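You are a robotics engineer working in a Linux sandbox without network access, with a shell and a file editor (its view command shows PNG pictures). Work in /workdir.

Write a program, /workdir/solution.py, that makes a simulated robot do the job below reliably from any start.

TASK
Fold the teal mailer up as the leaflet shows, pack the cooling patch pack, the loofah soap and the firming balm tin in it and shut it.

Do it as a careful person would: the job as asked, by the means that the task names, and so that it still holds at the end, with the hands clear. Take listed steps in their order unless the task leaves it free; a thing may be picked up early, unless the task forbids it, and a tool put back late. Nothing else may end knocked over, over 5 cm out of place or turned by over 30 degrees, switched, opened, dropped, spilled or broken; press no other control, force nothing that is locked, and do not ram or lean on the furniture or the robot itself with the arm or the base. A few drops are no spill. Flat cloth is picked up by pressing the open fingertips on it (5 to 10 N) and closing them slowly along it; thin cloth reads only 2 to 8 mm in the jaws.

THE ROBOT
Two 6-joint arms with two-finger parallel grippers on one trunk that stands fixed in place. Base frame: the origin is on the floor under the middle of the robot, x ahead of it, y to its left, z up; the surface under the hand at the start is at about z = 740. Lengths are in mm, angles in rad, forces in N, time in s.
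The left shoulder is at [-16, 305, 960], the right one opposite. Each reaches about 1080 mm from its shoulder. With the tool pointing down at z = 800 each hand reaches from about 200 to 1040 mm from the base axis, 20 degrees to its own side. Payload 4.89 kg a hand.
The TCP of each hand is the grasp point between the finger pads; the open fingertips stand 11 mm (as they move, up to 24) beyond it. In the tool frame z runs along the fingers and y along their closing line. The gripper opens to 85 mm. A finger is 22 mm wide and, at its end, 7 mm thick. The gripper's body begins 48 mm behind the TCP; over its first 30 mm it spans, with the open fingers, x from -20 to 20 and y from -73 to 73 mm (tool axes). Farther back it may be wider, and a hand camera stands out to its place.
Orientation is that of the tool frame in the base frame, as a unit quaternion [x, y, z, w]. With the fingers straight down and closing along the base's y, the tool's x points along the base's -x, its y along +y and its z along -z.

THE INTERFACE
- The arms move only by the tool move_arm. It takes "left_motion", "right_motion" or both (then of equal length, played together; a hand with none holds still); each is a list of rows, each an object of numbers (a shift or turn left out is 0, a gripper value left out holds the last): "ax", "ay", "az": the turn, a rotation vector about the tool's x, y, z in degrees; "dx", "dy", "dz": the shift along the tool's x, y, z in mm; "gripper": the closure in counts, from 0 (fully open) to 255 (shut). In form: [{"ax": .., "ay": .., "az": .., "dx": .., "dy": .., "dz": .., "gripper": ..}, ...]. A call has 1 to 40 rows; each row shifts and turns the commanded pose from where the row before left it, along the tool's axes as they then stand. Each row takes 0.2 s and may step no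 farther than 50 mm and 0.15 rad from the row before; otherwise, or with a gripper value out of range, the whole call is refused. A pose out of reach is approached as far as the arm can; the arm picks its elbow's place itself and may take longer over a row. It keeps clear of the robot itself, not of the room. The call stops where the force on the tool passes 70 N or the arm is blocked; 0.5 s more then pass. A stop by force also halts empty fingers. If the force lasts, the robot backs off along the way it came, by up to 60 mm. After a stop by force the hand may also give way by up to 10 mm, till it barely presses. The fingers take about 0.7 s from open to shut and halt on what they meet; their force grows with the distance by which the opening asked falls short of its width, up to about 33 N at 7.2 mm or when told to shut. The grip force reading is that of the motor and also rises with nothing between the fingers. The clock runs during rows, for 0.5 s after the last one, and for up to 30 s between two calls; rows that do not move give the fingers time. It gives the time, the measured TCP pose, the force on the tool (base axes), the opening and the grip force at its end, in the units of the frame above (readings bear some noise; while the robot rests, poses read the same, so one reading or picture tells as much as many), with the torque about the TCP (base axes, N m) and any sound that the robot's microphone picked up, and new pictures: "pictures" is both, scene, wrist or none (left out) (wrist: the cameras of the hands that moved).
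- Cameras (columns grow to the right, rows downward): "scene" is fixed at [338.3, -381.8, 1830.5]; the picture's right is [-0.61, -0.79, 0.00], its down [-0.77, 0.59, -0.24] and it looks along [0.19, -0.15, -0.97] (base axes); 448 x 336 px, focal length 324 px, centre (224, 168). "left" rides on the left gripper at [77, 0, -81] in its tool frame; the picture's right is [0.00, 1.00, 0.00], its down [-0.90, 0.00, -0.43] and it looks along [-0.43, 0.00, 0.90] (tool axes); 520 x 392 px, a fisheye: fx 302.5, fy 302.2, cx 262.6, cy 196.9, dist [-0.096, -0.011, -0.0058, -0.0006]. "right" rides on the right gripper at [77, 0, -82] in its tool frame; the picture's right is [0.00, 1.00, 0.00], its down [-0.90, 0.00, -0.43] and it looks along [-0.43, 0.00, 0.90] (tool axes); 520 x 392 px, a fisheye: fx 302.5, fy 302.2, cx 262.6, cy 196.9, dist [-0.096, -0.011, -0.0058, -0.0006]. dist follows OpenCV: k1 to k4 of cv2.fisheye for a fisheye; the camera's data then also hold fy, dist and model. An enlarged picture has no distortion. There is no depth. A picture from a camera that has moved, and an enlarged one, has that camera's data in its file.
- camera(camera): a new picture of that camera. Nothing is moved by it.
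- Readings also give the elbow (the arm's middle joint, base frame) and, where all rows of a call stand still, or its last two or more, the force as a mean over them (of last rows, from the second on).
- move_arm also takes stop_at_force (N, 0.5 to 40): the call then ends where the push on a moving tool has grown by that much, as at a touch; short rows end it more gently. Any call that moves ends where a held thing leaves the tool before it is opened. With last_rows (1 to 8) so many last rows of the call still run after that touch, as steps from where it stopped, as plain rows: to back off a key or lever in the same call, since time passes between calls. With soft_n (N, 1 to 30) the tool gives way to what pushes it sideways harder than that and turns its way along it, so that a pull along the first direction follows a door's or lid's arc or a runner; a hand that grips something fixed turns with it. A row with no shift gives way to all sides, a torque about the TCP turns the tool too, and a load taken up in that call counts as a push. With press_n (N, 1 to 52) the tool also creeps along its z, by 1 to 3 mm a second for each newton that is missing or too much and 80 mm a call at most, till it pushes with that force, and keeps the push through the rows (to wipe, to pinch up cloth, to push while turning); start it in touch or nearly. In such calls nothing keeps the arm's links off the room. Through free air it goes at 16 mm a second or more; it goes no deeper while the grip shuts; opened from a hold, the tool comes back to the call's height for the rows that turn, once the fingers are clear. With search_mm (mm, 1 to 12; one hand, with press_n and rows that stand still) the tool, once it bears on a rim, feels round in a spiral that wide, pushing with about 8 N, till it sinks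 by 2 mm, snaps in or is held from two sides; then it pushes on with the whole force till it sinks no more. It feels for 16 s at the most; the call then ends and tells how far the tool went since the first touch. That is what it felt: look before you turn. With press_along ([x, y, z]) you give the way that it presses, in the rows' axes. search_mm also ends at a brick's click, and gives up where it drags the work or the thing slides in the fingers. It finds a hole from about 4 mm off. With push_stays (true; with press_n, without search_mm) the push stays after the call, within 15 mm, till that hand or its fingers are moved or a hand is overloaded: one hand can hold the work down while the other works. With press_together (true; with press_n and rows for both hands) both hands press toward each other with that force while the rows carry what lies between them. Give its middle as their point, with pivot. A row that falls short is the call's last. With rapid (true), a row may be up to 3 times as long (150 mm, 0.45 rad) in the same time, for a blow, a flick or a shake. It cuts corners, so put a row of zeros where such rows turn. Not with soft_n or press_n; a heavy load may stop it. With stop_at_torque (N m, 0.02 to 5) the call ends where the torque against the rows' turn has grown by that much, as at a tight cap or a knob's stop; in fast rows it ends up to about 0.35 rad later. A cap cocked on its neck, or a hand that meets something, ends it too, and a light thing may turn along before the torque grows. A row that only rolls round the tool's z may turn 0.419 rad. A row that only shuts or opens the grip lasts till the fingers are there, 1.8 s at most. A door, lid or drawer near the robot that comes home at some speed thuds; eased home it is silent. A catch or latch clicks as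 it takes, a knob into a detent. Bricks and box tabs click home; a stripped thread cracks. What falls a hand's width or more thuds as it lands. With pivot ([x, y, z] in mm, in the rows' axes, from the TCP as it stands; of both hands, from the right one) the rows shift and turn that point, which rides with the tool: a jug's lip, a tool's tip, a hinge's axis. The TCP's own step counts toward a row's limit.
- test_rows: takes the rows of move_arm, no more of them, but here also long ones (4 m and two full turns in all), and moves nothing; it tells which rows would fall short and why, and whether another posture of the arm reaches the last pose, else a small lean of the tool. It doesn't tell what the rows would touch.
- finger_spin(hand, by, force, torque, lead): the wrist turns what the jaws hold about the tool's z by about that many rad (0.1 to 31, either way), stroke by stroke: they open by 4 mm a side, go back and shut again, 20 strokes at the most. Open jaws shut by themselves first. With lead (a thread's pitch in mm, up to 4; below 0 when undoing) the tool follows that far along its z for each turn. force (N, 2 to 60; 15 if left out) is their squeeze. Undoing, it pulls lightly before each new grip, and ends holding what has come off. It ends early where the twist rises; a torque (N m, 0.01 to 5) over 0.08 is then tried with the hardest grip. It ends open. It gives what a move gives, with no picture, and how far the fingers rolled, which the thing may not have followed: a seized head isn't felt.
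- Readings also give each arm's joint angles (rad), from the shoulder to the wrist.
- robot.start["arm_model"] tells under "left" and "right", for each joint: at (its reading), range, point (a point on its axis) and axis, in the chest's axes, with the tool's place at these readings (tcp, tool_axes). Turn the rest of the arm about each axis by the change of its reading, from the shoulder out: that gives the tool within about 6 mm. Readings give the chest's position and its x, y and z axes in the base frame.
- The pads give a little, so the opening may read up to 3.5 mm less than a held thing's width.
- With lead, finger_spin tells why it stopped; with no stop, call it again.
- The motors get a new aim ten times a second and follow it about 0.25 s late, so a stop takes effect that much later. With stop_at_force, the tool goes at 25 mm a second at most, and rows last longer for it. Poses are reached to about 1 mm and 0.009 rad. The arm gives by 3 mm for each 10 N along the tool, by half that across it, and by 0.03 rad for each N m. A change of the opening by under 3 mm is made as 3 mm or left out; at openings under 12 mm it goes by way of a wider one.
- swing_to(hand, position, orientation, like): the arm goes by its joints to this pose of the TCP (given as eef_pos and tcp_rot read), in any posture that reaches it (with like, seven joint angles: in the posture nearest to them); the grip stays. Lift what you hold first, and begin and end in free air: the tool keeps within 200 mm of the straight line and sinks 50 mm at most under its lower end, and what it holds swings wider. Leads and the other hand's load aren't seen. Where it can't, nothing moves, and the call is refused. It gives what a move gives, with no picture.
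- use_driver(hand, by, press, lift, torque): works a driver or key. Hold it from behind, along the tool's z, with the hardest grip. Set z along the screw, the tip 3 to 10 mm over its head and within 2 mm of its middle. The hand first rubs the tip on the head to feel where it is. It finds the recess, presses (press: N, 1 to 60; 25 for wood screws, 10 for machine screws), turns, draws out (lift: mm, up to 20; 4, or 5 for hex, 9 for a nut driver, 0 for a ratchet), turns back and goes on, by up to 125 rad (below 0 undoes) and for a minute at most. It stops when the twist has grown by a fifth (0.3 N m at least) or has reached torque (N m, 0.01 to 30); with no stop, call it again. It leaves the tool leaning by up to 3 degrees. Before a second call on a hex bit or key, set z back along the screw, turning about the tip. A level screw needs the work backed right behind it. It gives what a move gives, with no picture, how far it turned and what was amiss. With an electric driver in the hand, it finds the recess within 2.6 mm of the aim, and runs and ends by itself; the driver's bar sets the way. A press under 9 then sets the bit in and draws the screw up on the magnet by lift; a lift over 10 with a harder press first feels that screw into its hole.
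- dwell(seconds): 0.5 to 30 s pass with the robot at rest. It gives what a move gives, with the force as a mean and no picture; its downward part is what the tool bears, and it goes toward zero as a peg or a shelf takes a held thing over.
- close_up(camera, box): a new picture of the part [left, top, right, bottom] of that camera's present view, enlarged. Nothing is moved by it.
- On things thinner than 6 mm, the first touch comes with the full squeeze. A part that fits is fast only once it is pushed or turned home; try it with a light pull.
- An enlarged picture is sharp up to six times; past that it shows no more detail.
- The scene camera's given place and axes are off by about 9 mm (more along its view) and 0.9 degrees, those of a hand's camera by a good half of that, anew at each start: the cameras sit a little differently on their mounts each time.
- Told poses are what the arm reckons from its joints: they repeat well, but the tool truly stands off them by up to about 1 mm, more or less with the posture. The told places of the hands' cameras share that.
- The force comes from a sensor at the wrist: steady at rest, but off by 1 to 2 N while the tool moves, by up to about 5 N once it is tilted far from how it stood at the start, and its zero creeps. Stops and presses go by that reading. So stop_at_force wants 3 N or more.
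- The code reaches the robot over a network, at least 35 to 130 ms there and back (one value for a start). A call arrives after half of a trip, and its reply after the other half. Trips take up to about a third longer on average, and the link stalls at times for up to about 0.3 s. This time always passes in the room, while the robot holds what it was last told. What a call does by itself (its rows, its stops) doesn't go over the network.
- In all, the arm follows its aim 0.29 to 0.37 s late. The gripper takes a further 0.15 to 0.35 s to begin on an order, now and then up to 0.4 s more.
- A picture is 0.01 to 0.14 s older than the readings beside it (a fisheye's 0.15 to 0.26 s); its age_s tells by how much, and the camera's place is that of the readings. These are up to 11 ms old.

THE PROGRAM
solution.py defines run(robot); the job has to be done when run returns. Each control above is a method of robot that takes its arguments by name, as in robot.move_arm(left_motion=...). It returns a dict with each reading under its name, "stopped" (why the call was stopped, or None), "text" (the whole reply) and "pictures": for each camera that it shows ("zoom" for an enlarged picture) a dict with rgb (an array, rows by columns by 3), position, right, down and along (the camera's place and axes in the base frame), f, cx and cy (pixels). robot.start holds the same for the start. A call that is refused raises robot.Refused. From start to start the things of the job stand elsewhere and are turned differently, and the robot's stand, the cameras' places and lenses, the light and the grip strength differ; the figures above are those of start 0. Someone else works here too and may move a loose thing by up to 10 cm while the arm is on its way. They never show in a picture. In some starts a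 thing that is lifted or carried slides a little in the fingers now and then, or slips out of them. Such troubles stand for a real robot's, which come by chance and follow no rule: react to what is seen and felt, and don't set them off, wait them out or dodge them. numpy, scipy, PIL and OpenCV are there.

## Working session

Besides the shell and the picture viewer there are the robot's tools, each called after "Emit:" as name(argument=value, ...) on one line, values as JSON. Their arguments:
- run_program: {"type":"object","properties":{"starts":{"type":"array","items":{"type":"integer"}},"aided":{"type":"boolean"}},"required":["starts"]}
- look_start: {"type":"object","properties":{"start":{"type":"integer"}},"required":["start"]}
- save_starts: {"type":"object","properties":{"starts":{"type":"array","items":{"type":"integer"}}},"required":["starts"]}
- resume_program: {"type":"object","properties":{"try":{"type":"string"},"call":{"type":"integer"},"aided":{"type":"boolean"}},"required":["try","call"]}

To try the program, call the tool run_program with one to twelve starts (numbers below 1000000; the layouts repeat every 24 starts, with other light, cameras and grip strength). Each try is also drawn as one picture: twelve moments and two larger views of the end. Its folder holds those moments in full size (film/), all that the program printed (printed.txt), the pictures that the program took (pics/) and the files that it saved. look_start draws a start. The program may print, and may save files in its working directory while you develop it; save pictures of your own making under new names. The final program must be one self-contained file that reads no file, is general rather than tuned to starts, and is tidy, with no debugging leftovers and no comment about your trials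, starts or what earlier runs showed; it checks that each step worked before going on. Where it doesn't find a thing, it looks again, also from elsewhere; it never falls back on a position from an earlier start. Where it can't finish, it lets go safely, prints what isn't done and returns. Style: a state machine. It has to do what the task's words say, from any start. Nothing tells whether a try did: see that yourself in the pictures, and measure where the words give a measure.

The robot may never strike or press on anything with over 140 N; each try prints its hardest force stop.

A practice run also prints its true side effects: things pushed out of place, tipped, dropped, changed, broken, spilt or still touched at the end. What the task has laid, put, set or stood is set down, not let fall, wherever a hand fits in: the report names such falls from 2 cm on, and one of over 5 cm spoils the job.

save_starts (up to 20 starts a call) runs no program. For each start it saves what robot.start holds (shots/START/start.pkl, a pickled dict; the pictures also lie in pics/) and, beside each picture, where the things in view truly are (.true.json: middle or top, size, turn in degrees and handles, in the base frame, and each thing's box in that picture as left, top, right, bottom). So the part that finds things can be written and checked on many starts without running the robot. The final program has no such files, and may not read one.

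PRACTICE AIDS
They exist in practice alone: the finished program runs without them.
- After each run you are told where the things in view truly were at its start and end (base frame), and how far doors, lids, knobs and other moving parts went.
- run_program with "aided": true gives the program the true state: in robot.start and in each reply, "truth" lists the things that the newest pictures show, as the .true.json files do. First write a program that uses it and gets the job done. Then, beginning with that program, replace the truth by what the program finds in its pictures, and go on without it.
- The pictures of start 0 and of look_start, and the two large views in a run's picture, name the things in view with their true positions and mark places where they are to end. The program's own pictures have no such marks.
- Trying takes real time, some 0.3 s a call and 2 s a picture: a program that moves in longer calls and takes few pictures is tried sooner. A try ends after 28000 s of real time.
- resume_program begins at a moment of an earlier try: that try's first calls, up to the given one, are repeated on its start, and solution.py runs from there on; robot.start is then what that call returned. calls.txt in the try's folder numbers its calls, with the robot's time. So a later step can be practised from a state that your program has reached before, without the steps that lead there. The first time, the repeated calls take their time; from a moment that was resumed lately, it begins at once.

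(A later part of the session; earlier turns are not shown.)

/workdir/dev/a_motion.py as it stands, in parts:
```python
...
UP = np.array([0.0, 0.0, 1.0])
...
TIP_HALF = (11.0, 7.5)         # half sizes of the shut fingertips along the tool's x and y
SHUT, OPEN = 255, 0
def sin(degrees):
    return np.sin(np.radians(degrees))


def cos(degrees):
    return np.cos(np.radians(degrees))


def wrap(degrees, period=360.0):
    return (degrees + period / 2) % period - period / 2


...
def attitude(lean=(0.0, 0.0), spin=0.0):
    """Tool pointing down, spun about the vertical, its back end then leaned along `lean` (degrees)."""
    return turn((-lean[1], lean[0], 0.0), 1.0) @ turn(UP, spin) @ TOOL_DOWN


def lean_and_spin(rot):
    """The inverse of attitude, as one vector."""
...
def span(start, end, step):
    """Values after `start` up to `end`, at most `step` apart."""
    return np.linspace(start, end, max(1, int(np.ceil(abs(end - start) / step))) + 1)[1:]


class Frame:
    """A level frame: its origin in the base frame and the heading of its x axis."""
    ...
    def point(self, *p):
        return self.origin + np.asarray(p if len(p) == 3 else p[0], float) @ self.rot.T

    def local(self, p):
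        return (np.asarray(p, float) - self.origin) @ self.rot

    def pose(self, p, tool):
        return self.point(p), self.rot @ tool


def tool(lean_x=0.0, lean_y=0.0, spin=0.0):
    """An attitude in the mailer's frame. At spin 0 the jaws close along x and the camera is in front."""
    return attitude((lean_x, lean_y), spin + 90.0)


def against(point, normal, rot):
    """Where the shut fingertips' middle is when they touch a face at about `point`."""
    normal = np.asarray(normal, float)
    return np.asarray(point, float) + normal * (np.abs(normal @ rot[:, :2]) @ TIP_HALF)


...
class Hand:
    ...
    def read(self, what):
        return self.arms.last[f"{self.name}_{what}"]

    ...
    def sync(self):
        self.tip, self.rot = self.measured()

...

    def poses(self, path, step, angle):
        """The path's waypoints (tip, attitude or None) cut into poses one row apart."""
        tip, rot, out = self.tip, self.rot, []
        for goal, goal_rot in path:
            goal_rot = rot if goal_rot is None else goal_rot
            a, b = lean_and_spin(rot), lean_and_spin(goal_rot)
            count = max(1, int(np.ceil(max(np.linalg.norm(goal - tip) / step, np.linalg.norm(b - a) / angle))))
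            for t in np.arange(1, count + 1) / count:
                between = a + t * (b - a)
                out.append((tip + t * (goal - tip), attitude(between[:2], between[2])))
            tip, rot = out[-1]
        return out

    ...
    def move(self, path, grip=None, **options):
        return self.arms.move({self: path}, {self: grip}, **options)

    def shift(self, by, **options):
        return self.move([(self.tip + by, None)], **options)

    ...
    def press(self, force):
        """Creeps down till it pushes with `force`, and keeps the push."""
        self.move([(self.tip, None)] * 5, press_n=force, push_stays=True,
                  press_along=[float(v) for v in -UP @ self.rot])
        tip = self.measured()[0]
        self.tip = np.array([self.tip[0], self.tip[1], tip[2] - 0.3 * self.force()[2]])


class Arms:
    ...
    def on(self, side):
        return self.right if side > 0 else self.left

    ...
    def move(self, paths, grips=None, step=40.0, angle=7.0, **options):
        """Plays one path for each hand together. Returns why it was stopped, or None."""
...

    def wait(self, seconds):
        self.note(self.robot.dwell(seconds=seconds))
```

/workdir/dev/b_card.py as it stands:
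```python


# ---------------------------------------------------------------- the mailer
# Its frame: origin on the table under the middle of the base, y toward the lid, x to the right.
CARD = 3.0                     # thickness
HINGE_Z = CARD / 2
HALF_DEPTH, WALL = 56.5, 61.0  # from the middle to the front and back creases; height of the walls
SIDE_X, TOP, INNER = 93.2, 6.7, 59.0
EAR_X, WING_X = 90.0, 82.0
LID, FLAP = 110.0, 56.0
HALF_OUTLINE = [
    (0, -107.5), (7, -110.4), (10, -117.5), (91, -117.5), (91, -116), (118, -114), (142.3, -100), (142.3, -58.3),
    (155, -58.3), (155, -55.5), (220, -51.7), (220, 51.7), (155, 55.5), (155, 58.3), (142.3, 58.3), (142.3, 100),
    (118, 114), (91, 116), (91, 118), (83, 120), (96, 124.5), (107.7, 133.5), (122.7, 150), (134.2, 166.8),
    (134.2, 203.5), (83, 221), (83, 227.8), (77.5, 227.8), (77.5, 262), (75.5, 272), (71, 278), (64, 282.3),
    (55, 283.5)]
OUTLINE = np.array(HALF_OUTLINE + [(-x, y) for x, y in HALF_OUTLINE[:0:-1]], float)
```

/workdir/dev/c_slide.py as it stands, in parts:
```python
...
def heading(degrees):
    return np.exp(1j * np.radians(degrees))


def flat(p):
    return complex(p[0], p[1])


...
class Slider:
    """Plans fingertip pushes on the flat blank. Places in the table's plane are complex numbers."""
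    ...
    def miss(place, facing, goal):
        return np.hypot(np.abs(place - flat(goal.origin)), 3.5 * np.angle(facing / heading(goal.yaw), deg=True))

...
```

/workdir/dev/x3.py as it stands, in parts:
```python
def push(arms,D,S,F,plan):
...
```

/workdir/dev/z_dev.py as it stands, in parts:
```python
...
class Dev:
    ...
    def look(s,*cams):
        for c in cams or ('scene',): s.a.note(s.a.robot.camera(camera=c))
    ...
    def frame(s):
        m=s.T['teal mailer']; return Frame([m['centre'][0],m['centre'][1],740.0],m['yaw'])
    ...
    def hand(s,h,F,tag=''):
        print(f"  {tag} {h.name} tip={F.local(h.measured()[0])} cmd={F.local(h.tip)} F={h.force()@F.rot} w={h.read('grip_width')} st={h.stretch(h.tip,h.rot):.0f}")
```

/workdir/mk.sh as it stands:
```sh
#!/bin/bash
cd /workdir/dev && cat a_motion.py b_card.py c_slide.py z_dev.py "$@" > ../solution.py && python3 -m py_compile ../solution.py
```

```bash
cd /workdir && cat dev/c_slide.py dev/z_dev.py dev/x1.py dev/x3.py dev/y1.py dev/x5.py
```

```text
# ---------------------------------------------------------------- sliding the blank
FRICTION_MIDDLE, FRICTION_RADIUS = 55j, 140.0
# Hollow corners of the outline: where a fingertip sits, the way it comes in, the ways it can push (degrees).
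NOOKS = [(152 - 69j, 135, (100, 120, 140, 160, 175)), (152 + 69j, 225, (185, 200, 220, 240, 260)),
         (122 + 127j, 190, (160, 180, 200, 220, 240)), (88 + 232j, 215, (185, 200, 220, 240))]
NOOKS += [(-seat.conjugate(), 180 - entry, tuple(180 - way for way in ways)) for seat, entry, ways in NOOKS]
STROKE_STEP, STROKE_STEPS = 10.0, 36


def heading(degrees):
    return np.exp(1j * np.radians(degrees))


def flat(p):
    return complex(p[0], p[1])


def solid(c, z):
    return np.array([c.real, c.imag, z])


class Slider:
    """Plans fingertip pushes on the flat blank. Places in the table's plane are complex numbers."""

    def __init__(self, arms, table, obstacles):
        self.arms, self.table, self.obstacles = arms, table, [flat(p) for p in obstacles]
        self.strokes = [(seat, entry, way) for seat, entry, ways in NOOKS for way in ways]
        self.seats = np.array([[seat] for seat, _, _ in self.strokes])
        ways = heading(np.array([[way] for _, _, way in self.strokes]))
        lever = self.seats - FRICTION_MIDDLE
        spin = (lever.conjugate() * ways).imag / FRICTION_RADIUS ** 2 + 1e-9
        pivot = FRICTION_MIDDLE + 1j * ways / spin
        lengths = STROKE_STEP * np.arange(STROKE_STEPS + 1)
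        self.turns = np.exp(1j * np.sign(spin) * lengths / np.abs(self.seats - pivot))
        self.shifts = pivot * (1 - self.turns)
        self.hull = cv2.convexHull(OUTLINE.astype(np.float32))[:, 0] @ np.array([1, 1j])

    def in_table(self, c):
        return (c - flat(self.table.origin)) * heading(-self.table.yaw)

    def trouble(self, place, facing):
        """How far the blank in these poses is into the back of the table, toward an edge or into a thing."""
        deepest = self.in_table(place[..., None] + facing[..., None] * self.hull).imag.max(-1)
        middle = self.in_table(place + facing * FRICTION_MIDDLE)
        out = [deepest - FREE_DEPTH, 90 - middle.imag, 150 - middle.real]
        return np.array(out + [55 - gap_to_outline((p - place) / facing) for p in self.obstacles]).clip(0)

    def successors(self, place, facing):
        places, facings = place + facing * self.shifts, facing * self.turns
        trouble = self.trouble(places, facings)
        fine = (trouble <= trouble[:, :, :1] + 2).all(0)
        finger = places + facings * self.seats
        depth = self.in_table(finger).imag
        fine &= (depth > 15) & (depth < FREE_DEPTH - 20)
        for p in self.obstacles:
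            fine &= np.abs(finger - p) > 85
        reach = [np.abs(finger - flat(hand.axis)) for hand in self.arms.both]
        by_hand = np.logical_and.accumulate([fine & (r > 340) & (r < 930) for r in reach], axis=2)
        by_hand[:, :, 0] = False
        return places, facings, by_hand.any(0)

    @staticmethod
    def miss(place, facing, goal):
        return np.hypot(np.abs(place - flat(goal.origin)), 3.5 * np.angle(facing / heading(goal.yaw), deg=True))

    def plan(self, now, goal, near):
        """The first push of the shortest series that brings the blank near the goal: (stroke, steps) or None."""
        beam = [(flat(now.origin), heading(now.yaw), None)]
        best = (self.miss(*beam[0][:2], goal) - 3, None)
        for depth in range(5):
            found = []
            for place, facing, first in beam:
                places, facings, fine = self.successors(place, facing)
                miss = self.miss(places, facings, goal)
                found += [(miss[k, n], places[k, n], facings[k, n], first or (k, n)) for k, n in np.argwhere(fine)]
            found.sort(key=lambda node: node[0])
            if found and found[0][0] + 8 * depth < best[0]:
                best = (found[0][0] + 8 * depth, found[0][3])
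            if not found or found[0][0] < near:
                break
            cells = {}
            for _, place, facing, first in found:
                cells.setdefault((round(place.real / 35), round(place.imag / 35), round(np.angle(facing) / 0.2)),
                                 (place, facing, first))
                if len(cells) == 80:
                    break
            beam = list(cells.values())
        return best[1]

    def finger_path(self, now, stroke, steps):
        """Where the fingertip comes down, and its way from the nook on."""
        seat, entry, _ = self.strokes[stroke]
        place, facing = flat(now.origin), heading(now.yaw)
        way = place + facing * (self.shifts[stroke, :steps + 1] + self.turns[stroke, :steps + 1] * seat)
        return place + facing * (seat - 22 * heading(entry)), way


def gap_to_outline(places, cell=4.0, size=320):
    """Distance from places in the mailer's frame to the flat blank."""
    if not hasattr(gap_to_outline, "grid"):
        clear = np.ones((size, size), np.uint8)
        cv2.fillPoly(clear, [np.round(OUTLINE / cell + size / 2).astype(np.int32)], 0)
        gap_to_outline.grid = cv2.distanceTransform(clear, cv2.DIST_L2, 5) * cell
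    column, row = (np.clip(np.round(v / cell + size / 2), 0, size - 1).astype(int) for v in (places.real, places.imag))
    return gap_to_outline.grid[row, column]


FREE_DEPTH = 440.0

# ---------------------------------------------------------------- dev helpers
import time
np.set_printoptions(precision=1,suppress=True,linewidth=200)
class Dev:
    def __init__(s,arms):
        s.a=arms; s.T={}; s.t0=time.time()
        old=arms.note
        def note(r):
            s.take(r)
            if r.get('stopped'): print('   STOP',r['stopped'])
            t=r.get('text','')
            for l in t.split('\n'):
                if any(k in l.lower() for k in('sound','click','thud','short','crack','heard')): print('   TXT',l[:200])
            return old(r)
        arms.note=note; s.take(arms.robot.start)
    def take(s,r):
        for t in r.get('truth') or []: s.T[t['name'].replace('teal mailer ','')]=t
    def look(s,*cams):
        for c in cams or ('scene',): s.a.note(s.a.robot.camera(camera=c))
    def zoom(s,F,half=55,at=(0,30,30)):
        cam=s.a.note(s.a.robot.camera(camera='scene'))['pictures']['scene']
        d=F.point(*at)-cam['position']; c=np.array([d@cam['right'],d@cam['down']])/(d@cam['along'])*cam['f']+[cam['cx'],cam['cy']]
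        s.a.note(s.a.robot.close_up(camera='scene',box=[int(max(0,c[0]-half*4/3)),int(max(0,c[1]-half)),int(min(447,c[0]+half*4/3)),int(min(335,c[1]+half))]))
    def frame(s):
        m=s.T['teal mailer']; return Frame([m['centre'][0],m['centre'][1],740.0],m['yaw'])
    def angles(s,tag=''):
        sh=lambda k:''.join(w[0] for w in k.split()).upper()
        m=s.T['teal mailer']
        print(f"{tag} t={s.a.last['clock']:.0f}",' '.join(f"{sh(k)}={v['now']:.0f}" for k,v in sorted(s.T.items()) if 'now' in v and abs(v['now'])>0.5),m['centre'],m['yaw'],m['tilt'])
    def hand(s,h,F,tag=''):
        print(f"  {tag} {h.name} tip={F.local(h.measured()[0])} cmd={F.local(h.tip)} F={h.force()@F.rot} w={h.read('grip_width')} st={h.stretch(h.tip,h.rot):.0f}")
CARD=3.0
def counts(width): return int(np.clip(round(255*(1-width/85.3)),0,255))
def carry(arms,D,hand,t,goal):
    c=np.array(t['centre']); spin=wrap(t['yaw'],180); R=attitude(spin=spin)
    p=np.array([c[0],c[1],740.0])
    hand.move([(p+UP*90,R),(p+UP*1,R)],grip=counts(75))
    print('open',hand.read('grip_width'),counts(75))
    for w in (t["size"][1]+2,t["size"][1]-2):
        hand.set_grip(counts(w)); print(counts(w),hand.read('grip_width'),hand.read('grip_force'),hand.force())
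    g=np.array([*goal,740.])
    hand.move([(p+UP*15,R),(g+UP*15,R),(g+UP*2,R)],step=25); print(hand.read('grip_width'),hand.force())
    hand.set_grip(counts(75)); hand.shift(UP*100); hand.sync()
def drag(arms,D,F,G):
    mid=np.array([0,15.,0]); dyaw=wrap(G.yaw-F.yaw)
    arm=turn(UP,-dyaw/2)@np.array([0,-100.,0])
    grips={h:F.local(F.point(mid)+h.side*arm) for h in arms.both}
    rots={h:attitude((0,-15*h.side),-dyaw/2) for h in arms.both}
    rots={h:turn(UP,-dyaw/2)@attitude((0,-15*h.side),0) for h in arms.both}
    arms.move({h:[(F.point(grips[h])+UP*60,rots[h]),(F.point(grips[h])+UP*14,None)] for h in arms.both},{h:SHUT for h in arms.both})
    for h in arms.both:
        h.touch(-UP*20,6); D.hand(h,F,'touch')
    arms.move({h:[(h.tip-UP*7,None)] for h in arms.both})
    z={h:h.tip[2]-740 for h in arms.both}
    for h in arms.both: D.hand(h,F,'pressed')
    paths={h:[] for h in arms.both}
    for t in span(0,1,0.1):
        c=F.point(mid)*(1-t)+G.point(mid)*t; K=Frame(c,F.yaw+t*dyaw)
        for h in arms.both: paths[h].append((K.point(grips[h]-mid)+UP*z[h],turn(UP,t*dyaw)@rots[h]))
    arms.move(paths,step=12)
    for h in arms.both: D.hand(h,G,'dragged')
    arms.move({h:[(h.tip+UP*20,None),(h.tip+UP*120+np.array([0,-100*h.side,0]),None)] for h in arms.both})
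    for h in arms.both: h.sync()
def run(robot):
    arms=Arms(robot); D=Dev(arms); F=D.frame(); L,Rr=arms.both
    carry(arms,D,L,D.T['loofah soap'],(340,480))
    carry(arms,D,L,D.T['cooling patch pack'],(440,560))
    drag(arms,D,F,Frame([579,181,740],-75))
    D.look(); D.angles('drag')
def push(arms,D,S,F,plan):
    down,way=S.finger_path(F,*plan)
    hand=min(arms.both,key=lambda h:max(np.abs(way-flat(h.axis)).max(),abs(down-flat(h.axis)))+1000*(np.abs(way-flat(h.axis)).min()<340))
    other=arms.on(-hand.side)
    far=max(np.abs(way-flat(hand.axis)).max(),abs(down-flat(hand.axis)))
    to=flat(hand.axis)-way[len(way)//2]; to/=abs(to); lean=to*np.clip((far-880)/3,0,25)
    R=attitude((lean.real,lean.imag),0)
    park=np.array([450,-430*other.side,950.])
    arms.move({hand:[(solid(down,820),R),(solid(down,752),R)],other:[(park,attitude())]})
    hand.touch(-UP*20,4); z=hand.tip[2]+0.3
    hand.move([(solid(c,z),None) for c in way],step=12)
    back=(way[-2]-way[-1])*0.5
    hand.move([(solid(way[-1]+back,z),None),(solid(way[-1]+back,830),None)]); hand.sync()
    print(' ',hand.name,S.strokes[plan[0]],plan[1],z)
def place(robot):
    arms=Arms(robot); D=Dev(arms); D.look(); G=Frame([590,210,740],-45)
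    S=Slider(arms,Frame([193,417,740],-45),[(440,560),(340,480)])
    for i in range(6):
        F=D.frame(); m=S.miss(flat(F.origin),heading(F.yaw),G); D.angles('miss %.0f'%m)
        if m<18: break
        t=time.process_time(); plan=S.plan(F,G,12); 
        if plan is None: break
        k,n=plan; print('  plan %.1fs'%(time.process_time()-t),np.round(flat(F.origin)+heading(F.yaw)*S.shifts[k,n]),round(F.yaw+np.angle(S.turns[k,n],deg=True)))
        push(arms,D,S,F,plan); D.look()
    arms.move({h:[G.pose((220*h.side,0,120),tool(20*h.side))] for h in arms.both})
    D.look(); D.angles("end"); return arms,D
def hold(D,hand,F,x,y,rot,force=40,z=CARD):
    p=against((x,y,z),UP,rot)
    hand.move([F.pose(p+UP*70,rot),F.pose(p+UP*6,rot)],grip=SHUT); hand.sync()
    hand.press(force); D.hand(hand,F,'hold')
def let_go(hand,F):
    hand.move([(hand.tip+UP*25,None)],step=12); hand.sync(); hand.shift(UP*70); hand.sync()
def bite(D,hand,F,edge,inward,rot,preload):
    inward=np.array(inward,float)
    p=against(np.array(edge,float)-inward*8,-inward,rot)
    hand.move([F.pose(p+UP*70,rot),F.pose(p+UP*6,rot)],grip=SHUT)
    hand.touch(-UP*12,4); D.hand(hand,F,'table'); hand.shift(UP*0.7); D.hand(hand,F,'up')
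    hand.touch(F.rot@inward*16,9,step=2); D.hand(hand,F,'edge')
def front(arms,D,F):
    H,W=arms.left,arms.right
    hold(D,H,F,22,-22,tool(-33,4),50)
    R=tool(); x=25
    bite(D,W,F,(x,-HALF_DEPTH-WALL,0),(0,1,0),R,15)
    p=F.local(W.tip)
    W.move([F.pose(p+[0,d,0.3],R) for d in (4,8,12)]); D.hand(W,F,0); D.hand(H,F)
    for a0,a1 in ((0,10),(10,20),(20,30),(30,50)):
        W.move([F.pose(p+WALL*np.array([0,1-cos(a),sin(a)])+[0,12+6*min(a/20,1)-8*max(0,(a-25)/25),0],R) for a in span(a0,a1,4)],step=8,pictures='wrist'); D.hand(W,F,a1); D.hand(H,F); D.angles()
    W.move([F.pose(p+[0,10,40],R),F.pose(p+[0,0,25],R),F.pose(p+[0,0,4],R)],step=8,pictures='wrist'); W.sync(); D.angles('released')
    H.move([(H.tip+UP*22,None)],step=12); H.sync(); D.look('left'); F=D.frame()
    rot=tool(-22,0); H.move([F.pose((-35,15,14),rot)]); H.sync(); H.press(30)
    def at(a,r=45):
        if a<90: return np.array([x,-HALF_DEPTH-WALL*cos(a)-HINGE_Z*sin(a)-11,max(3,WALL*sin(a)-15)])
        n=np.array([0,-sin(a),-cos(a)]); return against(np.array([x,-HALF_DEPTH-r*cos(a),HINGE_Z+r*sin(a)])+n*HINGE_Z,n,R)
    W.move([F.pose(at(a),R) for a in span(15,90,7.5)],step=8,pictures='wrist'); D.hand(W,F,'90'); D.angles()
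    R=tool(12,0); x=45
    W.move([F.pose(at(a),R) for a in span(90,134,9)],step=8,pictures='wrist'); D.hand(W,F,'134'); D.angles()
    arms.wait(7)
    W.move([F.pose(at(a),R) for a in span(134,95,13)]+[F.pose((x,-100,50),R),F.pose((x+30,-110,110),R)],step=12,pictures='wrist'); W.sync(); D.angles('rest')
    let_go(H,F)
def run(robot):
    arms=Arms(robot); D=Dev(arms); front(arms,D,Frame([593,213,740],-47.3)); D.look(); D.angles()
```

```bash
cd /workdir && ls start0/pics pics shots/9 shots/9/pics runs/025_start9 runs/025_start9/pics runs/003_start3/pics runs/004_start21/pics; cat shots/9/pics/000_scene.true.json | head -c 5000; cat tools_truth.py ortho.py mont.py
```

```text
pics:

runs/003_start3/pics:
000_left.json
000_left.png
000_right.json
000_right.png
000_scene.json
000_scene.png
001_zoom.json
001_zoom.png
002_zoom.json
002_zoom.png
003_zoom.json
003_zoom.png
004_zoom.json
004_zoom.png
005_zoom.json
005_zoom.png
006_zoom.json
006_zoom.png
007_zoom.json
007_zoom.png
008_zoom.json
008_zoom.png

runs/004_start21/pics:
000_left.json
000_left.png
000_right.json
000_right.png
000_scene.json
000_scene.png
008_right.json
008_right.png
008_scene.json
008_scene.png
009_left.json
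009_left.png
013_right.json
013_right.png
013_scene.json
013_scene.png
014_left.json
014_left.png

runs/025_start9:
calls.txt
film
film.png
pics
printed.txt
solution.py

runs/025_start9/pics:
079_scene.json
079_scene.png
088_right.json
088_right.png
089_right.json
089_right.png
090_right.json
090_right.png
092_right.json
092_right.png
093_right.json
093_right.png
095_left.json
095_left.png
099_right.json
099_right.png
100_right.json
100_right.png
103_right.json
103_right.png
106_scene.json
106_scene.png

shots/9:
pics
start.pkl

shots/9/pics:
000_left.json
000_left.png
000_left.true.json
000_right.json
000_right.png
000_right.true.json
000_scene.json
000_scene.png
000_scene.true.json

start0/pics:
000_left.json
000_left.png
000_right.json
000_right.png
000_scene.json
000_scene.png
{"time_s": 0.0, "things": [{"name": "teal mailer", "centre": [734.0, 91.0, 741.0], "size": [186.0, 113.0, 3.0], "yaw": -19.0, "tilt": 0, "foot_top_z": [740.0, 743.0], "box": [162, 162, 236, 233]}, {"name": "cooling patch pack", "centre": [563.0, 356.0, 749.0], "size": [75.0, 46.0, 18.0], "yaw": 53.0, "tilt": 0, "foot_top_z": [740.0, 758.0], "box": [76, 192, 102, 223]}, {"name": "teal mailer inside", "top": [735.0, 94.0, 743.0], "size": [142.0, 86.0], "yaw": -19.0}, {"name": "loofah soap", "centre": [419.0, 309.0, 750.0], "size": [66.0, 44.0, 20.0], "yaw": -97.0, "tilt": 0, "foot_top_z": [740.0, 760.0], "box": [60, 248, 90, 275]}, {"name": "firming balm tin", "centre": [1046.0, -174.0, 749.0], "size": [49.0, 49.0, 19.0], "yaw": 58.0, "tilt": 0, "foot_top_z": [740.0, 759.0], "box": [316, 136, 334, 153]}, {"name": "wiring chart", "centre": [768.0, 598.0, 873.0], "size": [420.0, 173.0, 265.0], "yaw": 135.0, "tilt": 0, "foot_top_z": [740.0, 1005.0], "box": [0, 67, 132, 158]}, {"name": "teal mailer front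 wall", "centre": [705.0, 9.0, 741.0], "moves": "turns", "axis": [-0.94, 0.33, 0.0], "pivot": [715.0, 37.0, 741.0], "now": 0.0, "shut_open": [90.0, 0.0], "box": [190, 189, 250, 248]}, {"name": "teal mailer left front ear", "centre": [597.0, 48.0, 741.0], "handles": [[580.0, 58.0, 741.0]], "moves": "turns", "axis": [0.33, 0.94, 0.0], "pivot": [620.0, 38.0, 741.0], "now": -0.0, "shut_open": [90.0, 0.0], "box": [177, 233, 204, 257]}, {"name": "teal mailer left lid wing", "centre": [693.0, 289.0, 741.0], "handles": [[676.0, 306.0, 741.0]], "moves": "turns", "axis": [0.33, 0.94, 0.0], "pivot": [713.0, 279.0, 741.0], "now": 0.0, "shut_open": [90.0, 0.0], "box": [119, 163, 151, 190]}, {"name": "teal mailer right front ear", "centre": [814.0, -28.0, 741.0], "handles": [[834.0, -31.0, 741.0]], "moves": "turns", "axis": [-0.33, -0.94, 0.0], "pivot": [790.0, -22.0, 741.0], "now": -0.0, "shut_open": [90.0, 0.0], "box": [236, 179, 258, 203]}, {"name": "teal mailer tuck flap", "centre": [818.0, 331.0, 741.0], "handles": [[824.0, 349.0, 741.0]], "moves": "turns", "axis": [0.94, -0.33, 0.0], "pivot": [809.0, 305.0, 741.0], "now": -0.0, "shut_open": [90.0, 0.0], "box": [120, 118, 167, 160]}, {"name": "teal mailer left outer wall", "centre": [617.0, 132.0, 741.0], "moves": "turns", "axis": [0.33, 0.94, 0.0], "pivot": [646.0, 122.0, 741.0], "now": -0.0, "shut_open": [90.0, 0.0], "box": [145, 205, 189, 249]}, {"name": "teal mailer left wall top", "centre": [585.0, 143.0, 741.0], "moves": "turns", "axis": [0.33, 0.94, 0.0], "pivot": [588.0, 142.0, 741.0], "now": 0.0, "shut_open": [90.0, 0.0], "box": [145, 220, 171, 249]}, {"name": "teal mailer left back ear", "centre": [654.0, 210.0, 741.0], "handles": [[634.0, 212.0, 741.0]], "moves": "turns", "axis": [0.33, 0.94, 0.0], "pivot": [678.0, 203.0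, 741.0], "now": 0.0, "shut_open": [90.0, 0.0], "box": [139, 190, 162, 215]}, {"name": "teal mailer lid", "centre": [791.0, 253.0, 741.0], "moves": "turns", "axis": [0.94, -0.33, 0.0], "pivot": [773.0, 202.0, 741.0], "now": -0.0, "shut_open": [90.0, 0.0], "box": [127, 126, 192, 187]}, {"name": "teal mailer right outer wall", "centre": [851.0, 50.0, 741.0], "moves": "turns", "axis": [-0.33, -0.94, 0.0], "pivot": [822.0, 60.0, 741.0], "now": -0.0, "shut_open": [90.0, 0.0], "box": [209, 148, 251, 188]}]}import json,glob,pickle,numpy as np
def truth(s):
    T={}
    for f in glob.glob(f'/workdir/shots/{s}/pics/*.true.json'):
        for t in json.load(open(f))['things']:
            t.pop('box',None); T[t['name']]=t
    return T
import numpy as np, cv2, pickle, json
def project(cam,P):
    d=np.asarray(P,float)-np.asarray(cam['position'])
    x=d@np.asarray(cam['right']); y=d@np.asarray(cam['down']); z=d@np.asarray(cam['along'])
    if cam.get('model')=='fisheye':
        r=np.hypot(x,y)+1e-9; th=np.arctan2(r,z); k=cam['dist']; t2=th*th
        td=th*(1+t2*(k[0]+t2*(k[1]+t2*(k[2]+t2*k[3]))))
        return np.stack([cam['f']*td*x/r+cam['cx'],cam['fy']*td*y/r+cam['cy']],-1)
    return np.stack([cam['f']*x/z+cam['cx'],cam['f']*y/z+cam['cy']],-1)
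import sys,glob
from PIL import Image
def mont(fs,cols=3,out='/tmp/m.png',scale=1.0):
    ims=[Image.open(f).convert('RGB') for f in fs]
    ims=[i.resize((int(i.width*scale),int(i.height*scale))) for i in ims]
    w=max(i.width for i in ims); h=max(i.height for i in ims)
    W=Image.new('RGB',(w*min(cols,len(ims)),h*((len(ims)+cols-1)//cols)))
    for k,i in enumerate(ims): W.paste(i,((k%cols)*w,(k//cols)*h))
    W.save(out)
if __name__=='__main__':
    mont(sys.argv[3:],int(sys.argv[1]),scale=float(sys.argv[2]))
```

View /workdir/start0/pics/000_scene.png

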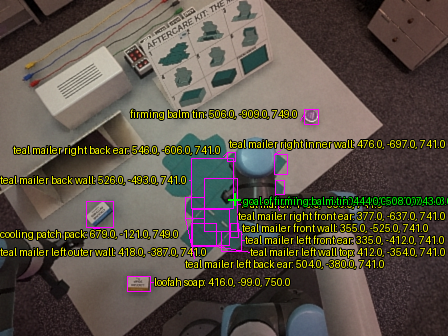

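```bash
cd /workdir && python3 mont.py 4 0.8 runs/003_start3/pics/00[1-8]_zoom.png && cat runs/025_start9/printed.txt
```

```text
  hold left tip=[ 22.  -22.1   4.1] cmd=[ 22.9 -22.1  -9.6] F=[-4.1 -7.4 45.8] w=0.0 st=352
   STOP stopped in row 5 (right hand): the force on the tool changed by as much as was asked; the commanded pose now lies on the row's line, as far along as the tool got
  table right tip=[  25.  -136.9   -0.1] cmd=[  25.  -136.9   -0.1] F=[-0.5 -0.4  1.7] w=0.0 st=577
  up right tip=[  25.  -136.8    0.4] cmd=[  25.  -136.9    0.6] F=[-0.1 -0.1  0.2] w=0.0 st=577
   STOP stopped in row 9 (right hand): the force on the tool changed by as much as was asked; the commanded pose now lies on the row's line, as far along as the tool got
  edge right tip=[  24.7 -127.7    0.4] cmd=[  24.7 -127.7    0.4] F=[-0.1 -1.9 -0.4] w=0.0 st=587
  0 right tip=[  24.6 -122.7    0. ] cmd=[  24.7 -115.7    0.7] F=[  0.4 -21.7   3.6] w=0.0 st=599
   left tip=[ 20.7 -18.8   4.1] cmd=[ 22.9 -22.1  -9.6] F=[-6.9  1.7 48.4] w=0.0 st=352
  10 right tip=[  24.9 -111.3   10.9] cmd=[  24.7 -111.8   11. ] F=[ 0.  -0.7 -0.3] w=0.0 st=604
   left tip=[ 20.9 -17.5   4.1] cmd=[ 22.9 -22.1  -9.6] F=[-6.9  4.2 48.9] w=0.0 st=352
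 t=134 FW=1 [599.0, 218.0, 741.0] -47.0 0
  20 right tip=[  25.8 -107.6   17.5] cmd=[  24.7 -106.1   21.3] F=[ 1.4 -5.3 -6.7] w=0.0 st=611
   left tip=[ 20.9 -17.7   4.2] cmd=[ 22.9 -22.1  -9.6] F=[-6.5  8.3 49.8] w=0.0 st=352
 t=136 FW=1 [599.0, 218.0, 741.0] -47.0 0
  30 right tip=[  24.8 -102.1   31. ] cmd=[  24.7 -103.2   30.9] F=[ 0.4 -0.3 -0.3] w=0.0 st=615
   left tip=[ 20.9 -17.6   4.2] cmd=[ 22.9 -22.1  -9.6] F=[-5.9  4.5 48.2] w=0.0 st=352
 t=137 FW=1 [599.0, 218.0, 741.0] -47.0 0
  50 right tip=[ 24.9 -95.4  47.2] cmd=[ 24.7 -95.9  47.1] F=[-0.1 -0.4 -0.3] w=0.0 st=624
   left tip=[ 20.9 -17.6   4.1] cmd=[ 22.9 -22.1  -9.6] F=[-6.6  4.3 48.3] w=0.0 st=352
 t=139 FW=1 [599.0, 218.0, 741.0] -47.0 0
released t=141 FW=1 [599.0, 218.0, 741.0] -47.0 0
  90 right tip=[ 25.4 -68.7  46.5] cmd=[ 25.  -69.   46.5] F=[-0.1 -0.3  0.2] w=0.0 st=655
 t=148 FW=1 [596.0, 217.0, 741.0] -47.0 0
  134 right tip=[ 45.5 -33.   40.7] cmd=[ 45.  -32.8  41.2] F=[0.1 0.1 0.1] w=0.0 st=687
 t=151 FW=1 [596.0, 217.0, 741.0] -47.0 0
rest t=161 FW=1 [596.0, 217.0, 741.0] -47.0 0
 t=164 FW=1 [596.0, 217.0, 741.0] -47.0 0
```

View /tmp/m.png

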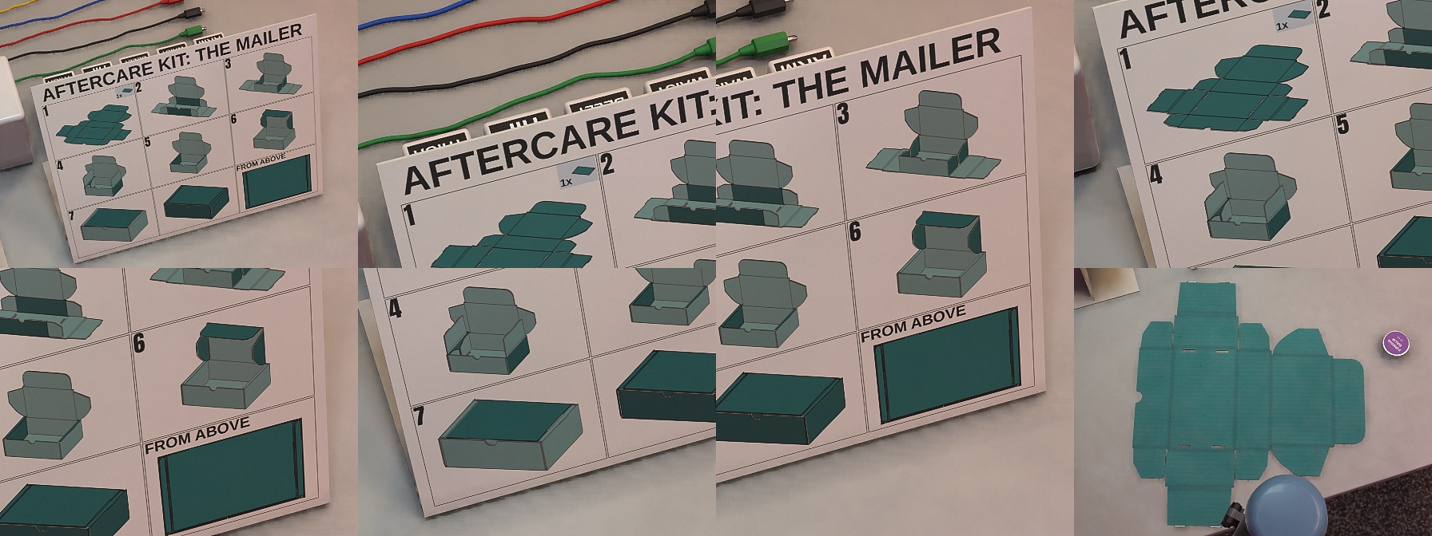

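```bash
cd /workdir && cat > dev/t1.py <<'EOF'
def probe(hand,path):
    keep=hand.tip,hand.rot
    rows=hand.rows(path,None); hand.tip,hand.rot=keep
    try: r=hand.arms.robot.test_rows(**{hand.name+'_motion':rows})
    except Exception as e: return 'REF '+str(e)[:100]
    return r['text']
def run(robot):
    arms=Arms(robot); L,R=arms.both
    arms.move({L:[(np.array([520,300,950.]),attitude())],R:[(np.array([520,-520,950.]),attitude())]})
    first=True
    for h in (L,R):
      for spin in (0,150*h.side):
        out=[]
        for x in (270,310,350):
          for y in (-60,-140,-220):
            F=Frame([x,y,740],-90); rot=F.rot@tool(0,-30,spin)
            t=probe(h,[(F.point(0,100,100),F.rot@tool(0,0,spin)),(F.point(0,0,80),rot),(F.point(0,0,-22),rot)])
            if first: print(t[:300]); first=False
            out.append(f"{x},{y}:"+('ok' if 'short' not in t or 'No row' in t or 'no row' in t else t[:110]))
        print(h.name,spin,*out,sep='\n   ')
EOF
./mk.sh t1.py
```

```text
(no output)
```

Emit:
run_program(starts=[0], aided=true)

```text
start 0: the program ran to its end; ended at 5 s after 37 calls; force stops 0; side effects: none; picture: runs/026_start0/film.png
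truly, at the start (base frame, mm): teal mailer middle [440.0, -509.0, 741.0], turned -79.0 degrees; cooling patch pack middle [679.0, -121.0, 749.0], turned 96.0 degrees; teal mailer inside top [444.0, -508.0, 743.0], turned -79.0 degrees; loofah soap middle [416.0, -99.0, 750.0], turned 50.0 degrees; firming balm tin middle [506.0, -909.0, 749.0], turned 130.0 degrees; teal mailer front wall middle [355.0, -525.0, 741.0], turned to 0.0 degrees (shut 90.0, open 0.0); teal mailer back wall middle [526.0, -493.0, 741.0], turned to -0.0 degrees (shut 90.0, open 0.0); teal mailer right outer wall middle [463.0, -631.0, 741.0], turned to -0.0 degrees (shut 90.0, open 0.0); teal mailer right front ear middle [377.0, -637.0, 741.0], turned to -0.0 degrees (shut 90.0, open 0.0); teal mailer left outer wall middle [418.0, -387.0, 741.0], turned to -0.0 degrees (shut 90.0, open 0.0); teal mailer left front ear middle [335.0, -412.0, 741.0], turned to -0.0 degrees (shut 90.0, open 0.0); teal mailer right back ear middle [546.0, -606.0, 741.0], turned to 0.0 degrees (shut 90.0, open 0.0); teal mailer right wall top middle [469.0, -664.0, 741.0], turned to 0.0 degrees (shut 90.0, open 0.0); teal mailer left back ear middle [504.0, -380.0, 741.0], turned to 0.0 degrees (shut 90.0, open 0.0); teal mailer left wall top middle [412.0, -354.0, 741.0], turned to 0.0 degrees (shut 90.0, open 0.0); teal mailer right inner wall middle [476.0, -697.0, 741.0], turned to 0.0 degrees (shut 90.0, open 0.0)
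truly, at the end (base frame, mm): teal mailer middle [440.0, -509.0, 741.0], turned -79.0 degrees; cooling patch pack middle [679.0, -121.0, 749.0], turned 96.0 degrees; teal mailer inside top [444.0, -508.0, 743.0], turned -79.0 degrees; loofah soap middle [416.0, -99.0, 750.0], turned 50.0 degrees; firming balm tin middle [506.0, -909.0, 749.0], turned 130.0 degrees; teal mailer back wall middle [526.0, -493.0, 741.0], turned to -0.0 degrees (shut 90.0, open 0.0); teal mailer right back ear middle [546.0, -606.0, 741.0], turned to 0.0 degrees (shut 90.0, open 0.0); teal mailer lid middle [610.0, -477.0, 741.0], turned to -0.0 degrees (shut 90.0, open 0.0); teal mailer right outer wall middle [463.0, -631.0, 741.0], turned to -0.0 degrees (shut 90.0, open 0.0); teal mailer right lid wing middle [630.0, -580.0, 741.0], turned to 0.0 degrees (shut 90.0, open 0.0); teal mailer left back ear middle [504.0, -380.0, 741.0], turned to 0.0 degrees (shut 90.0, open 0.0); teal mailer right wall top middle [469.0, -664.0, 741.0], turned to 0.0 degrees (shut 90.0, open 0.0); teal mailer left lid wing middle [591.0, -374.0, 741.0], turned to 0.0 degrees (shut 90.0, open 0.0); teal mailer front wall middle [355.0, -525.0, 741.0], turned to 0.0 degrees (shut 90.0, open 0.0); teal mailer left outer wall middle [418.0, -387.0, 741.0], turned to -0.0 degrees (shut 90.0, open 0.0); teal mailer tuck flap middle [690.0, -462.0, 741.0], turned to -0.0 degrees (shut 90.0, open 0.0)
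truly, parts that move: teal mailer front wall turns from 90 (shut) to 0 (open) degrees: 0 at the start, 0 to 0 on the way, 0 at the end; teal mailer back wall turns from 90 (shut) to 0 (open) degrees: -0 at the start, -0 to -0 on the way, -0 at the end; teal mailer right outer wall turns from 90 (shut) to 0 (open) degrees: -0 at the start, -0 to -0 on the way, -0 at the end; teal mailer right front ear turns from 90 (shut) to 0 (open) degrees: -0 at the start, -0 to -0 on the way, -0 at the end; teal mailer left outer wall turns from 90 (shut) to 0 (open) degrees: -0 at the start, -0 to -0 on the way, -0 at the end; teal mailer left front ear turns from 90 (shut) to 0 (open) degrees: -0 at the start, -0 to -0 on the way, -0 at the end; teal mailer right back ear turns from 90 (shut) to 0 (open) degrees: 0 at the start, 0 to 0 on the way, 0 at the end; teal mailer right wall top turns from 90 (shut) to 0 (open) degrees: 0 at the start, 0 to 0 on the way, 0 at the end
2, 3 (row 2: the arm would meet the other arm; short by 17.0 mm and 0.07 rad; 
   350,-60:ok
   350,-140:ok
   350,-220:left hand would fall short: row 3 (row 3: the arm would meet the other arm; short by 99.0 mm and 0.0 rad; no c
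left
   -150
   270,-60:left hand would fall short: row 3 (row 3: the arm would meet the robot's body; short by 6.0 mm and 0.0 rad; no
   270,-140:left hand would fall short: row 3 (row 3: the arm would meet the robot's body; short by 4.0 mm and 0.0 rad; no
   270,-220:left hand would fall short: row 2, 3 (row 2: the arm would meet the other arm; short by 35.0 mm and 0.157 rad;
   310,-60:ok
   310,-140:ok
   310,-220:left hand would fall short: row 2, 3 (row 2: the arm would meet the other arm; short by 17.0 mm and 0.07 rad; 
   350,-60:ok
   350,-140:ok
   350,-220:left hand would fall short: row 3 (row 3: the arm would meet the other arm; short by 99.0 mm and 0.0 rad; no c
right
   0
   270,-60:right hand would fall short: row 3 (row 3: the arm would meet the robot's body; short by 34.0 mm and 0.0 rad; 
   270,-140:right hand would fall short: row 3 (row 3: the arm would meet the robot's body; short by 34.0 mm and 0.0 rad; 
   270,-220:right hand would fall short: row 2, 3 (row 2: the arm would meet the robot's body; short by 42.0 mm and 0.192 
   310,-60:right hand would fall short: row 3 (row 3: the arm would meet the robot's body; short by 20.0 mm and 0.0 rad; 
   310,-140:right hand would fall short: row 3 (row 3: the arm would meet the robot's body; short by 20.0 mm and 0.0 rad; 
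   310,-220:right hand would fall short: row 2, 3 (row 2: the arm would meet the robot's body; short by 26.0 mm and 0.122 
   350,-60:ok
   350,-140:ok
   350,-220:right hand would fall short: row 2, 3 (row 2: the arm would meet the robot's body; short by 11.0 mm and 0.052 
right
   150
   270,-60:right hand would fall short: row 3 (row 3: the arm would meet the robot's body; short by 6.0 mm and 0.0 rad; n
   270,-140:right hand would fall short: row 3 (row 3: the arm would meet the robot's body; short by 6.0 mm and 0.0 rad; n
   270,-220:right hand would fall short: row 2, 3 (row 2: the arm would meet the robot's body; short by 42.0 mm and 0.175 
   310,-60:ok
   310,-140:ok
   310,-220:right hand would fall short: row 2, 3 (row 2: the arm would meet the robot's body; short by 26.0 mm and 0.122 
   350,-60:ok
   350,-140:ok
   350,-220:right hand would fall short: row 2, 3 (row 2: the arm would meet the robot's body; short by 11.0 mm and 0.052
```

```bash
cd /workdir && head -c 1500 runs/026_start0/printed.txt; ls dev/old; python3 mont.py 4 0.9 $(for s in 0 2 4 6 11 13 15 16 18 19 23 9; do echo shots/$s/pics/000_scene.png; done)
```

```text
left hand would fall short: row 3 (row 3: the arm would meet the robot's body; short by 34.0 mm and 0.0 rad; no clear posture reaches the last pose from here; it does with the tool turned by [0.0, 0.524, 0.0] rad about the base axes)
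left
   0
   270,-60:left hand would fall short: row 3 (row 3: the arm would meet the robot's body; short by 34.0 mm and 0.0 rad; n
   270,-140:left hand would fall short: row 3 (row 3: the arm would meet the robot's body; short by 34.0 mm and 0.0 rad; n
   270,-220:left hand would fall short: row 2, 3 (row 2: the arm would meet the other arm; short by 35.0 mm and 0.175 rad;
   310,-60:left hand would fall short: row 3 (row 3: the arm would meet the robot's body; short by 20.0 mm and 0.0 rad; n
   310,-140:left hand would fall short: row 3 (row 3: the arm would meet the robot's body; short by 20.0 mm and 0.0 rad; n
   310,-220:left hand would fall short: row 2, 3 (row 2: the arm would meet the other arm; short by 17.0 mm and 0.07 rad; 
   350,-60:ok
   350,-140:ok
   350,-220:left hand would fall short: row 3 (row 3: the arm would meet the other arm; short by 99.0 mm and 0.0 rad; no c
left
   -150
   270,-60:left hand would fall short: row 3 (row 3: the arm would meet the robot's body; short by 6.0 mm and 0.0 rad; no
   270,-140:left hand would fall short: row 3 (row 3: the arm would meet the robot's body; short by 4.0 mm and 0.0 rad; no
   270,-220:left hand would fall short: row 2, 3 (row 2: the arm would meet the other arm; short by 35.0 mm ane1.py
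e10.py
e11.py
e12.py
e2.py
e3.py
e4.py
e5.py
e6.py
e7.py
e8.py
e9.py
lib0.py
```

View /tmp/m.png

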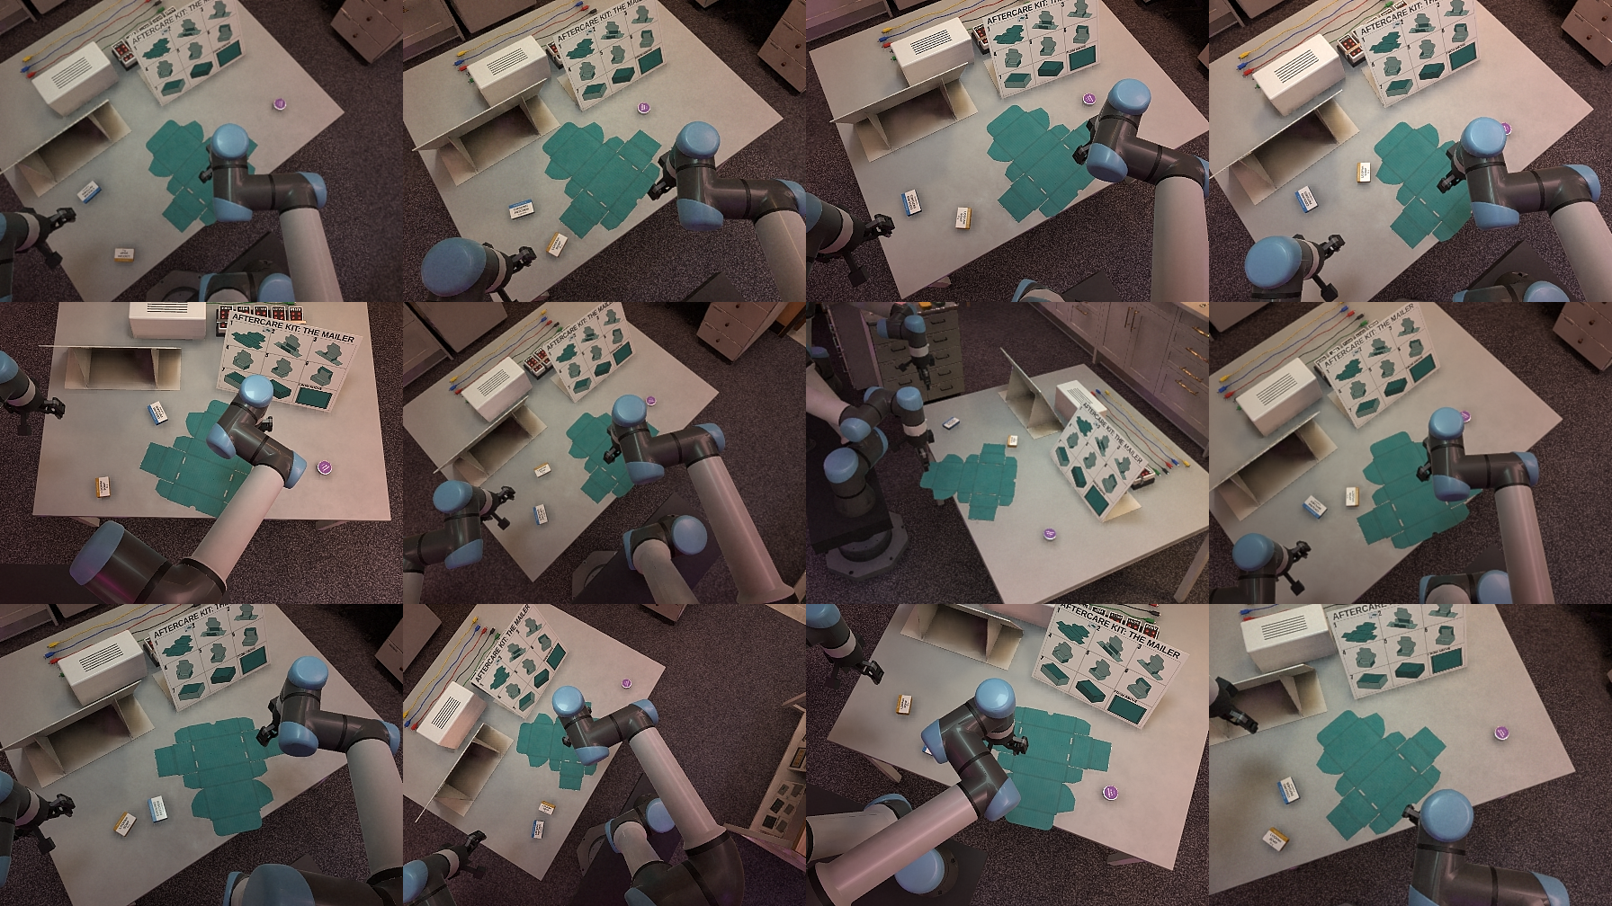

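```bash
cd /workdir
python3 - <<'EOF'
import re
p='/workdir/dev/a_motion.py'; s=open(p).read()
s=s.replace("""            a, b = lean_and_spin(rot), lean_and_spin(goal_rot)
""","""            a, b = self.angles(tip, rot), self.angles(goal, goal_rot)
""")
s=s.replace('''    def poses(self, path, step, angle):
''','''    def angles(self, tip, rot):
        """Lean and spin of a pose, the spin counted so that the wrist stays within its range."""
        angles, out = lean_and_spin(rot), tip - 266.0 * rot[:, 2] - self.axis
        neutral = np.degrees(np.arctan2(out[1], out[0]))
        angles[2] = neutral + wrap(angles[2] - neutral)
        return angles

    def poses(self, path, step, angle):
''')
s=s.replace('''    def wait(self, seconds):
''','''    def can_reach(self, paths):
        """Whether the hands could follow these paths (of equal length) together."""
        motions = {}
        for hand, path in paths.items():
            commanded = hand.tip, hand.rot
            motions[hand.name + "_motion"] = hand.rows(path, None)
            hand.tip, hand.rot = commanded
        return "short" not in self.robot.test_rows(**motions)["text"]

    def wait(self, seconds):
''')
open(p,'w').write(s)
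EOF
cat > dev/d_fold.py <<'EOF'


# ---------------------------------------------------------------- folding
def hold_down(hand, box, x, y, rot, force):
    """Pins the card to the table with the shut fingertips."""
    spot = against((x, y, CARD), UP, rot)
    hand.move([box.pose(spot + 90 * UP, rot), box.pose(spot + 6 * UP, rot)], grip=SHUT)
    hand.sync()
    hand.press(force)


def let_go(hand, height=90.0):
    hand.shift(25 * UP, step=12)
    hand.sync()
    hand.shift((height - 12) * UP)


def front_wall_path(x, lean, angles):
    """Fingertip places that carry the front wall round its crease; first its edge rides on the finger's side."""
    back, ramp = np.array([0, -sin(lean), cos(lean)]), np.array([0, cos(lean), sin(lean)])
    places = []
    for a in angles:
        along, outward = np.array([0, -cos(a), sin(a)]), np.array([0, -sin(a), -cos(a)])
        edge = np.array([x, -HALF_DEPTH, HINGE_Z]) + WALL * along + HINGE_Z * outward
        corner = edge - 17 * (back if a < 90 - lean else along)
        places.append(corner - TIP_HALF[0] * ramp - 2 * outward)
    return places


def raise_front(arms, box, worker, lean, spin):
    holder, s = arms.on(-worker.side), worker.side
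    rot = tool(0, -lean, spin)
    path = front_wall_path(25 * s, lean, [0, *span(0, 134, 6)])
    clear = path[0] + [0, -22, 0]
    worker.move([box.pose(clear + 90 * UP, rot)], grip=SHUT)
    hold_down(holder, box, 10 * s, 22, tool(-28 * s, 5, -90 * s), 45)
    worker.move([box.pose(clear, rot)], step=25)
    return rot, path
EOF
cat > dev/t2.py <<'EOF'
def slide_to(arms,D,S,G,near=18):
    for i in range(7):
        F=D.frame(); m=S.miss(flat(F.origin),heading(F.yaw),G); D.angles('miss %.0f'%m)
        if m<near: break
        plan=S.plan(F,G,12)
        if plan is None: break
        push(arms,D,S,F,plan); D.look()
def run(robot):
    arms=Arms(robot); D=Dev(arms); D.look(); T=Frame([193,417,740],-45)
    S=Slider(arms,T,[(440,560),(340,480)])
    slide_to(arms,D,S,Frame(T.point(425,82,0),-45))
    F=D.frame(); print(T.local(F.origin)); W,H=arms.right,arms.left
    print(robot.test_rows(left_motion=[{'dz':1}])['text'])
    rot,path=raise_front(arms,F,W,30,0); D.hand(H,F)
    for i in range(0,len(path),4):
        W.move([F.pose(p,rot) for p in path[i:i+4]],step=8,pictures='wrist'); D.hand(W,F,i); D.angles()
    arms.wait(7)
    W.move([F.pose(p,rot) for p in path[-3:10:-3]]+[F.pose((25,-130,90),rot)],step=12); W.sync()
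    let_go(H); D.look('right','scene'); D.angles('rest')
EOF
sed -i 's/^def place(robot):/def _place(robot):/' dev/x3.py; sed -i 's/cat a_motion.py b_card.py c_slide.py z_dev.py/cat a_motion.py b_card.py c_slide.py d_fold.py z_dev.py/' mk.sh; ./mk.sh x3.py t2.py
```

```text
(no output)
```

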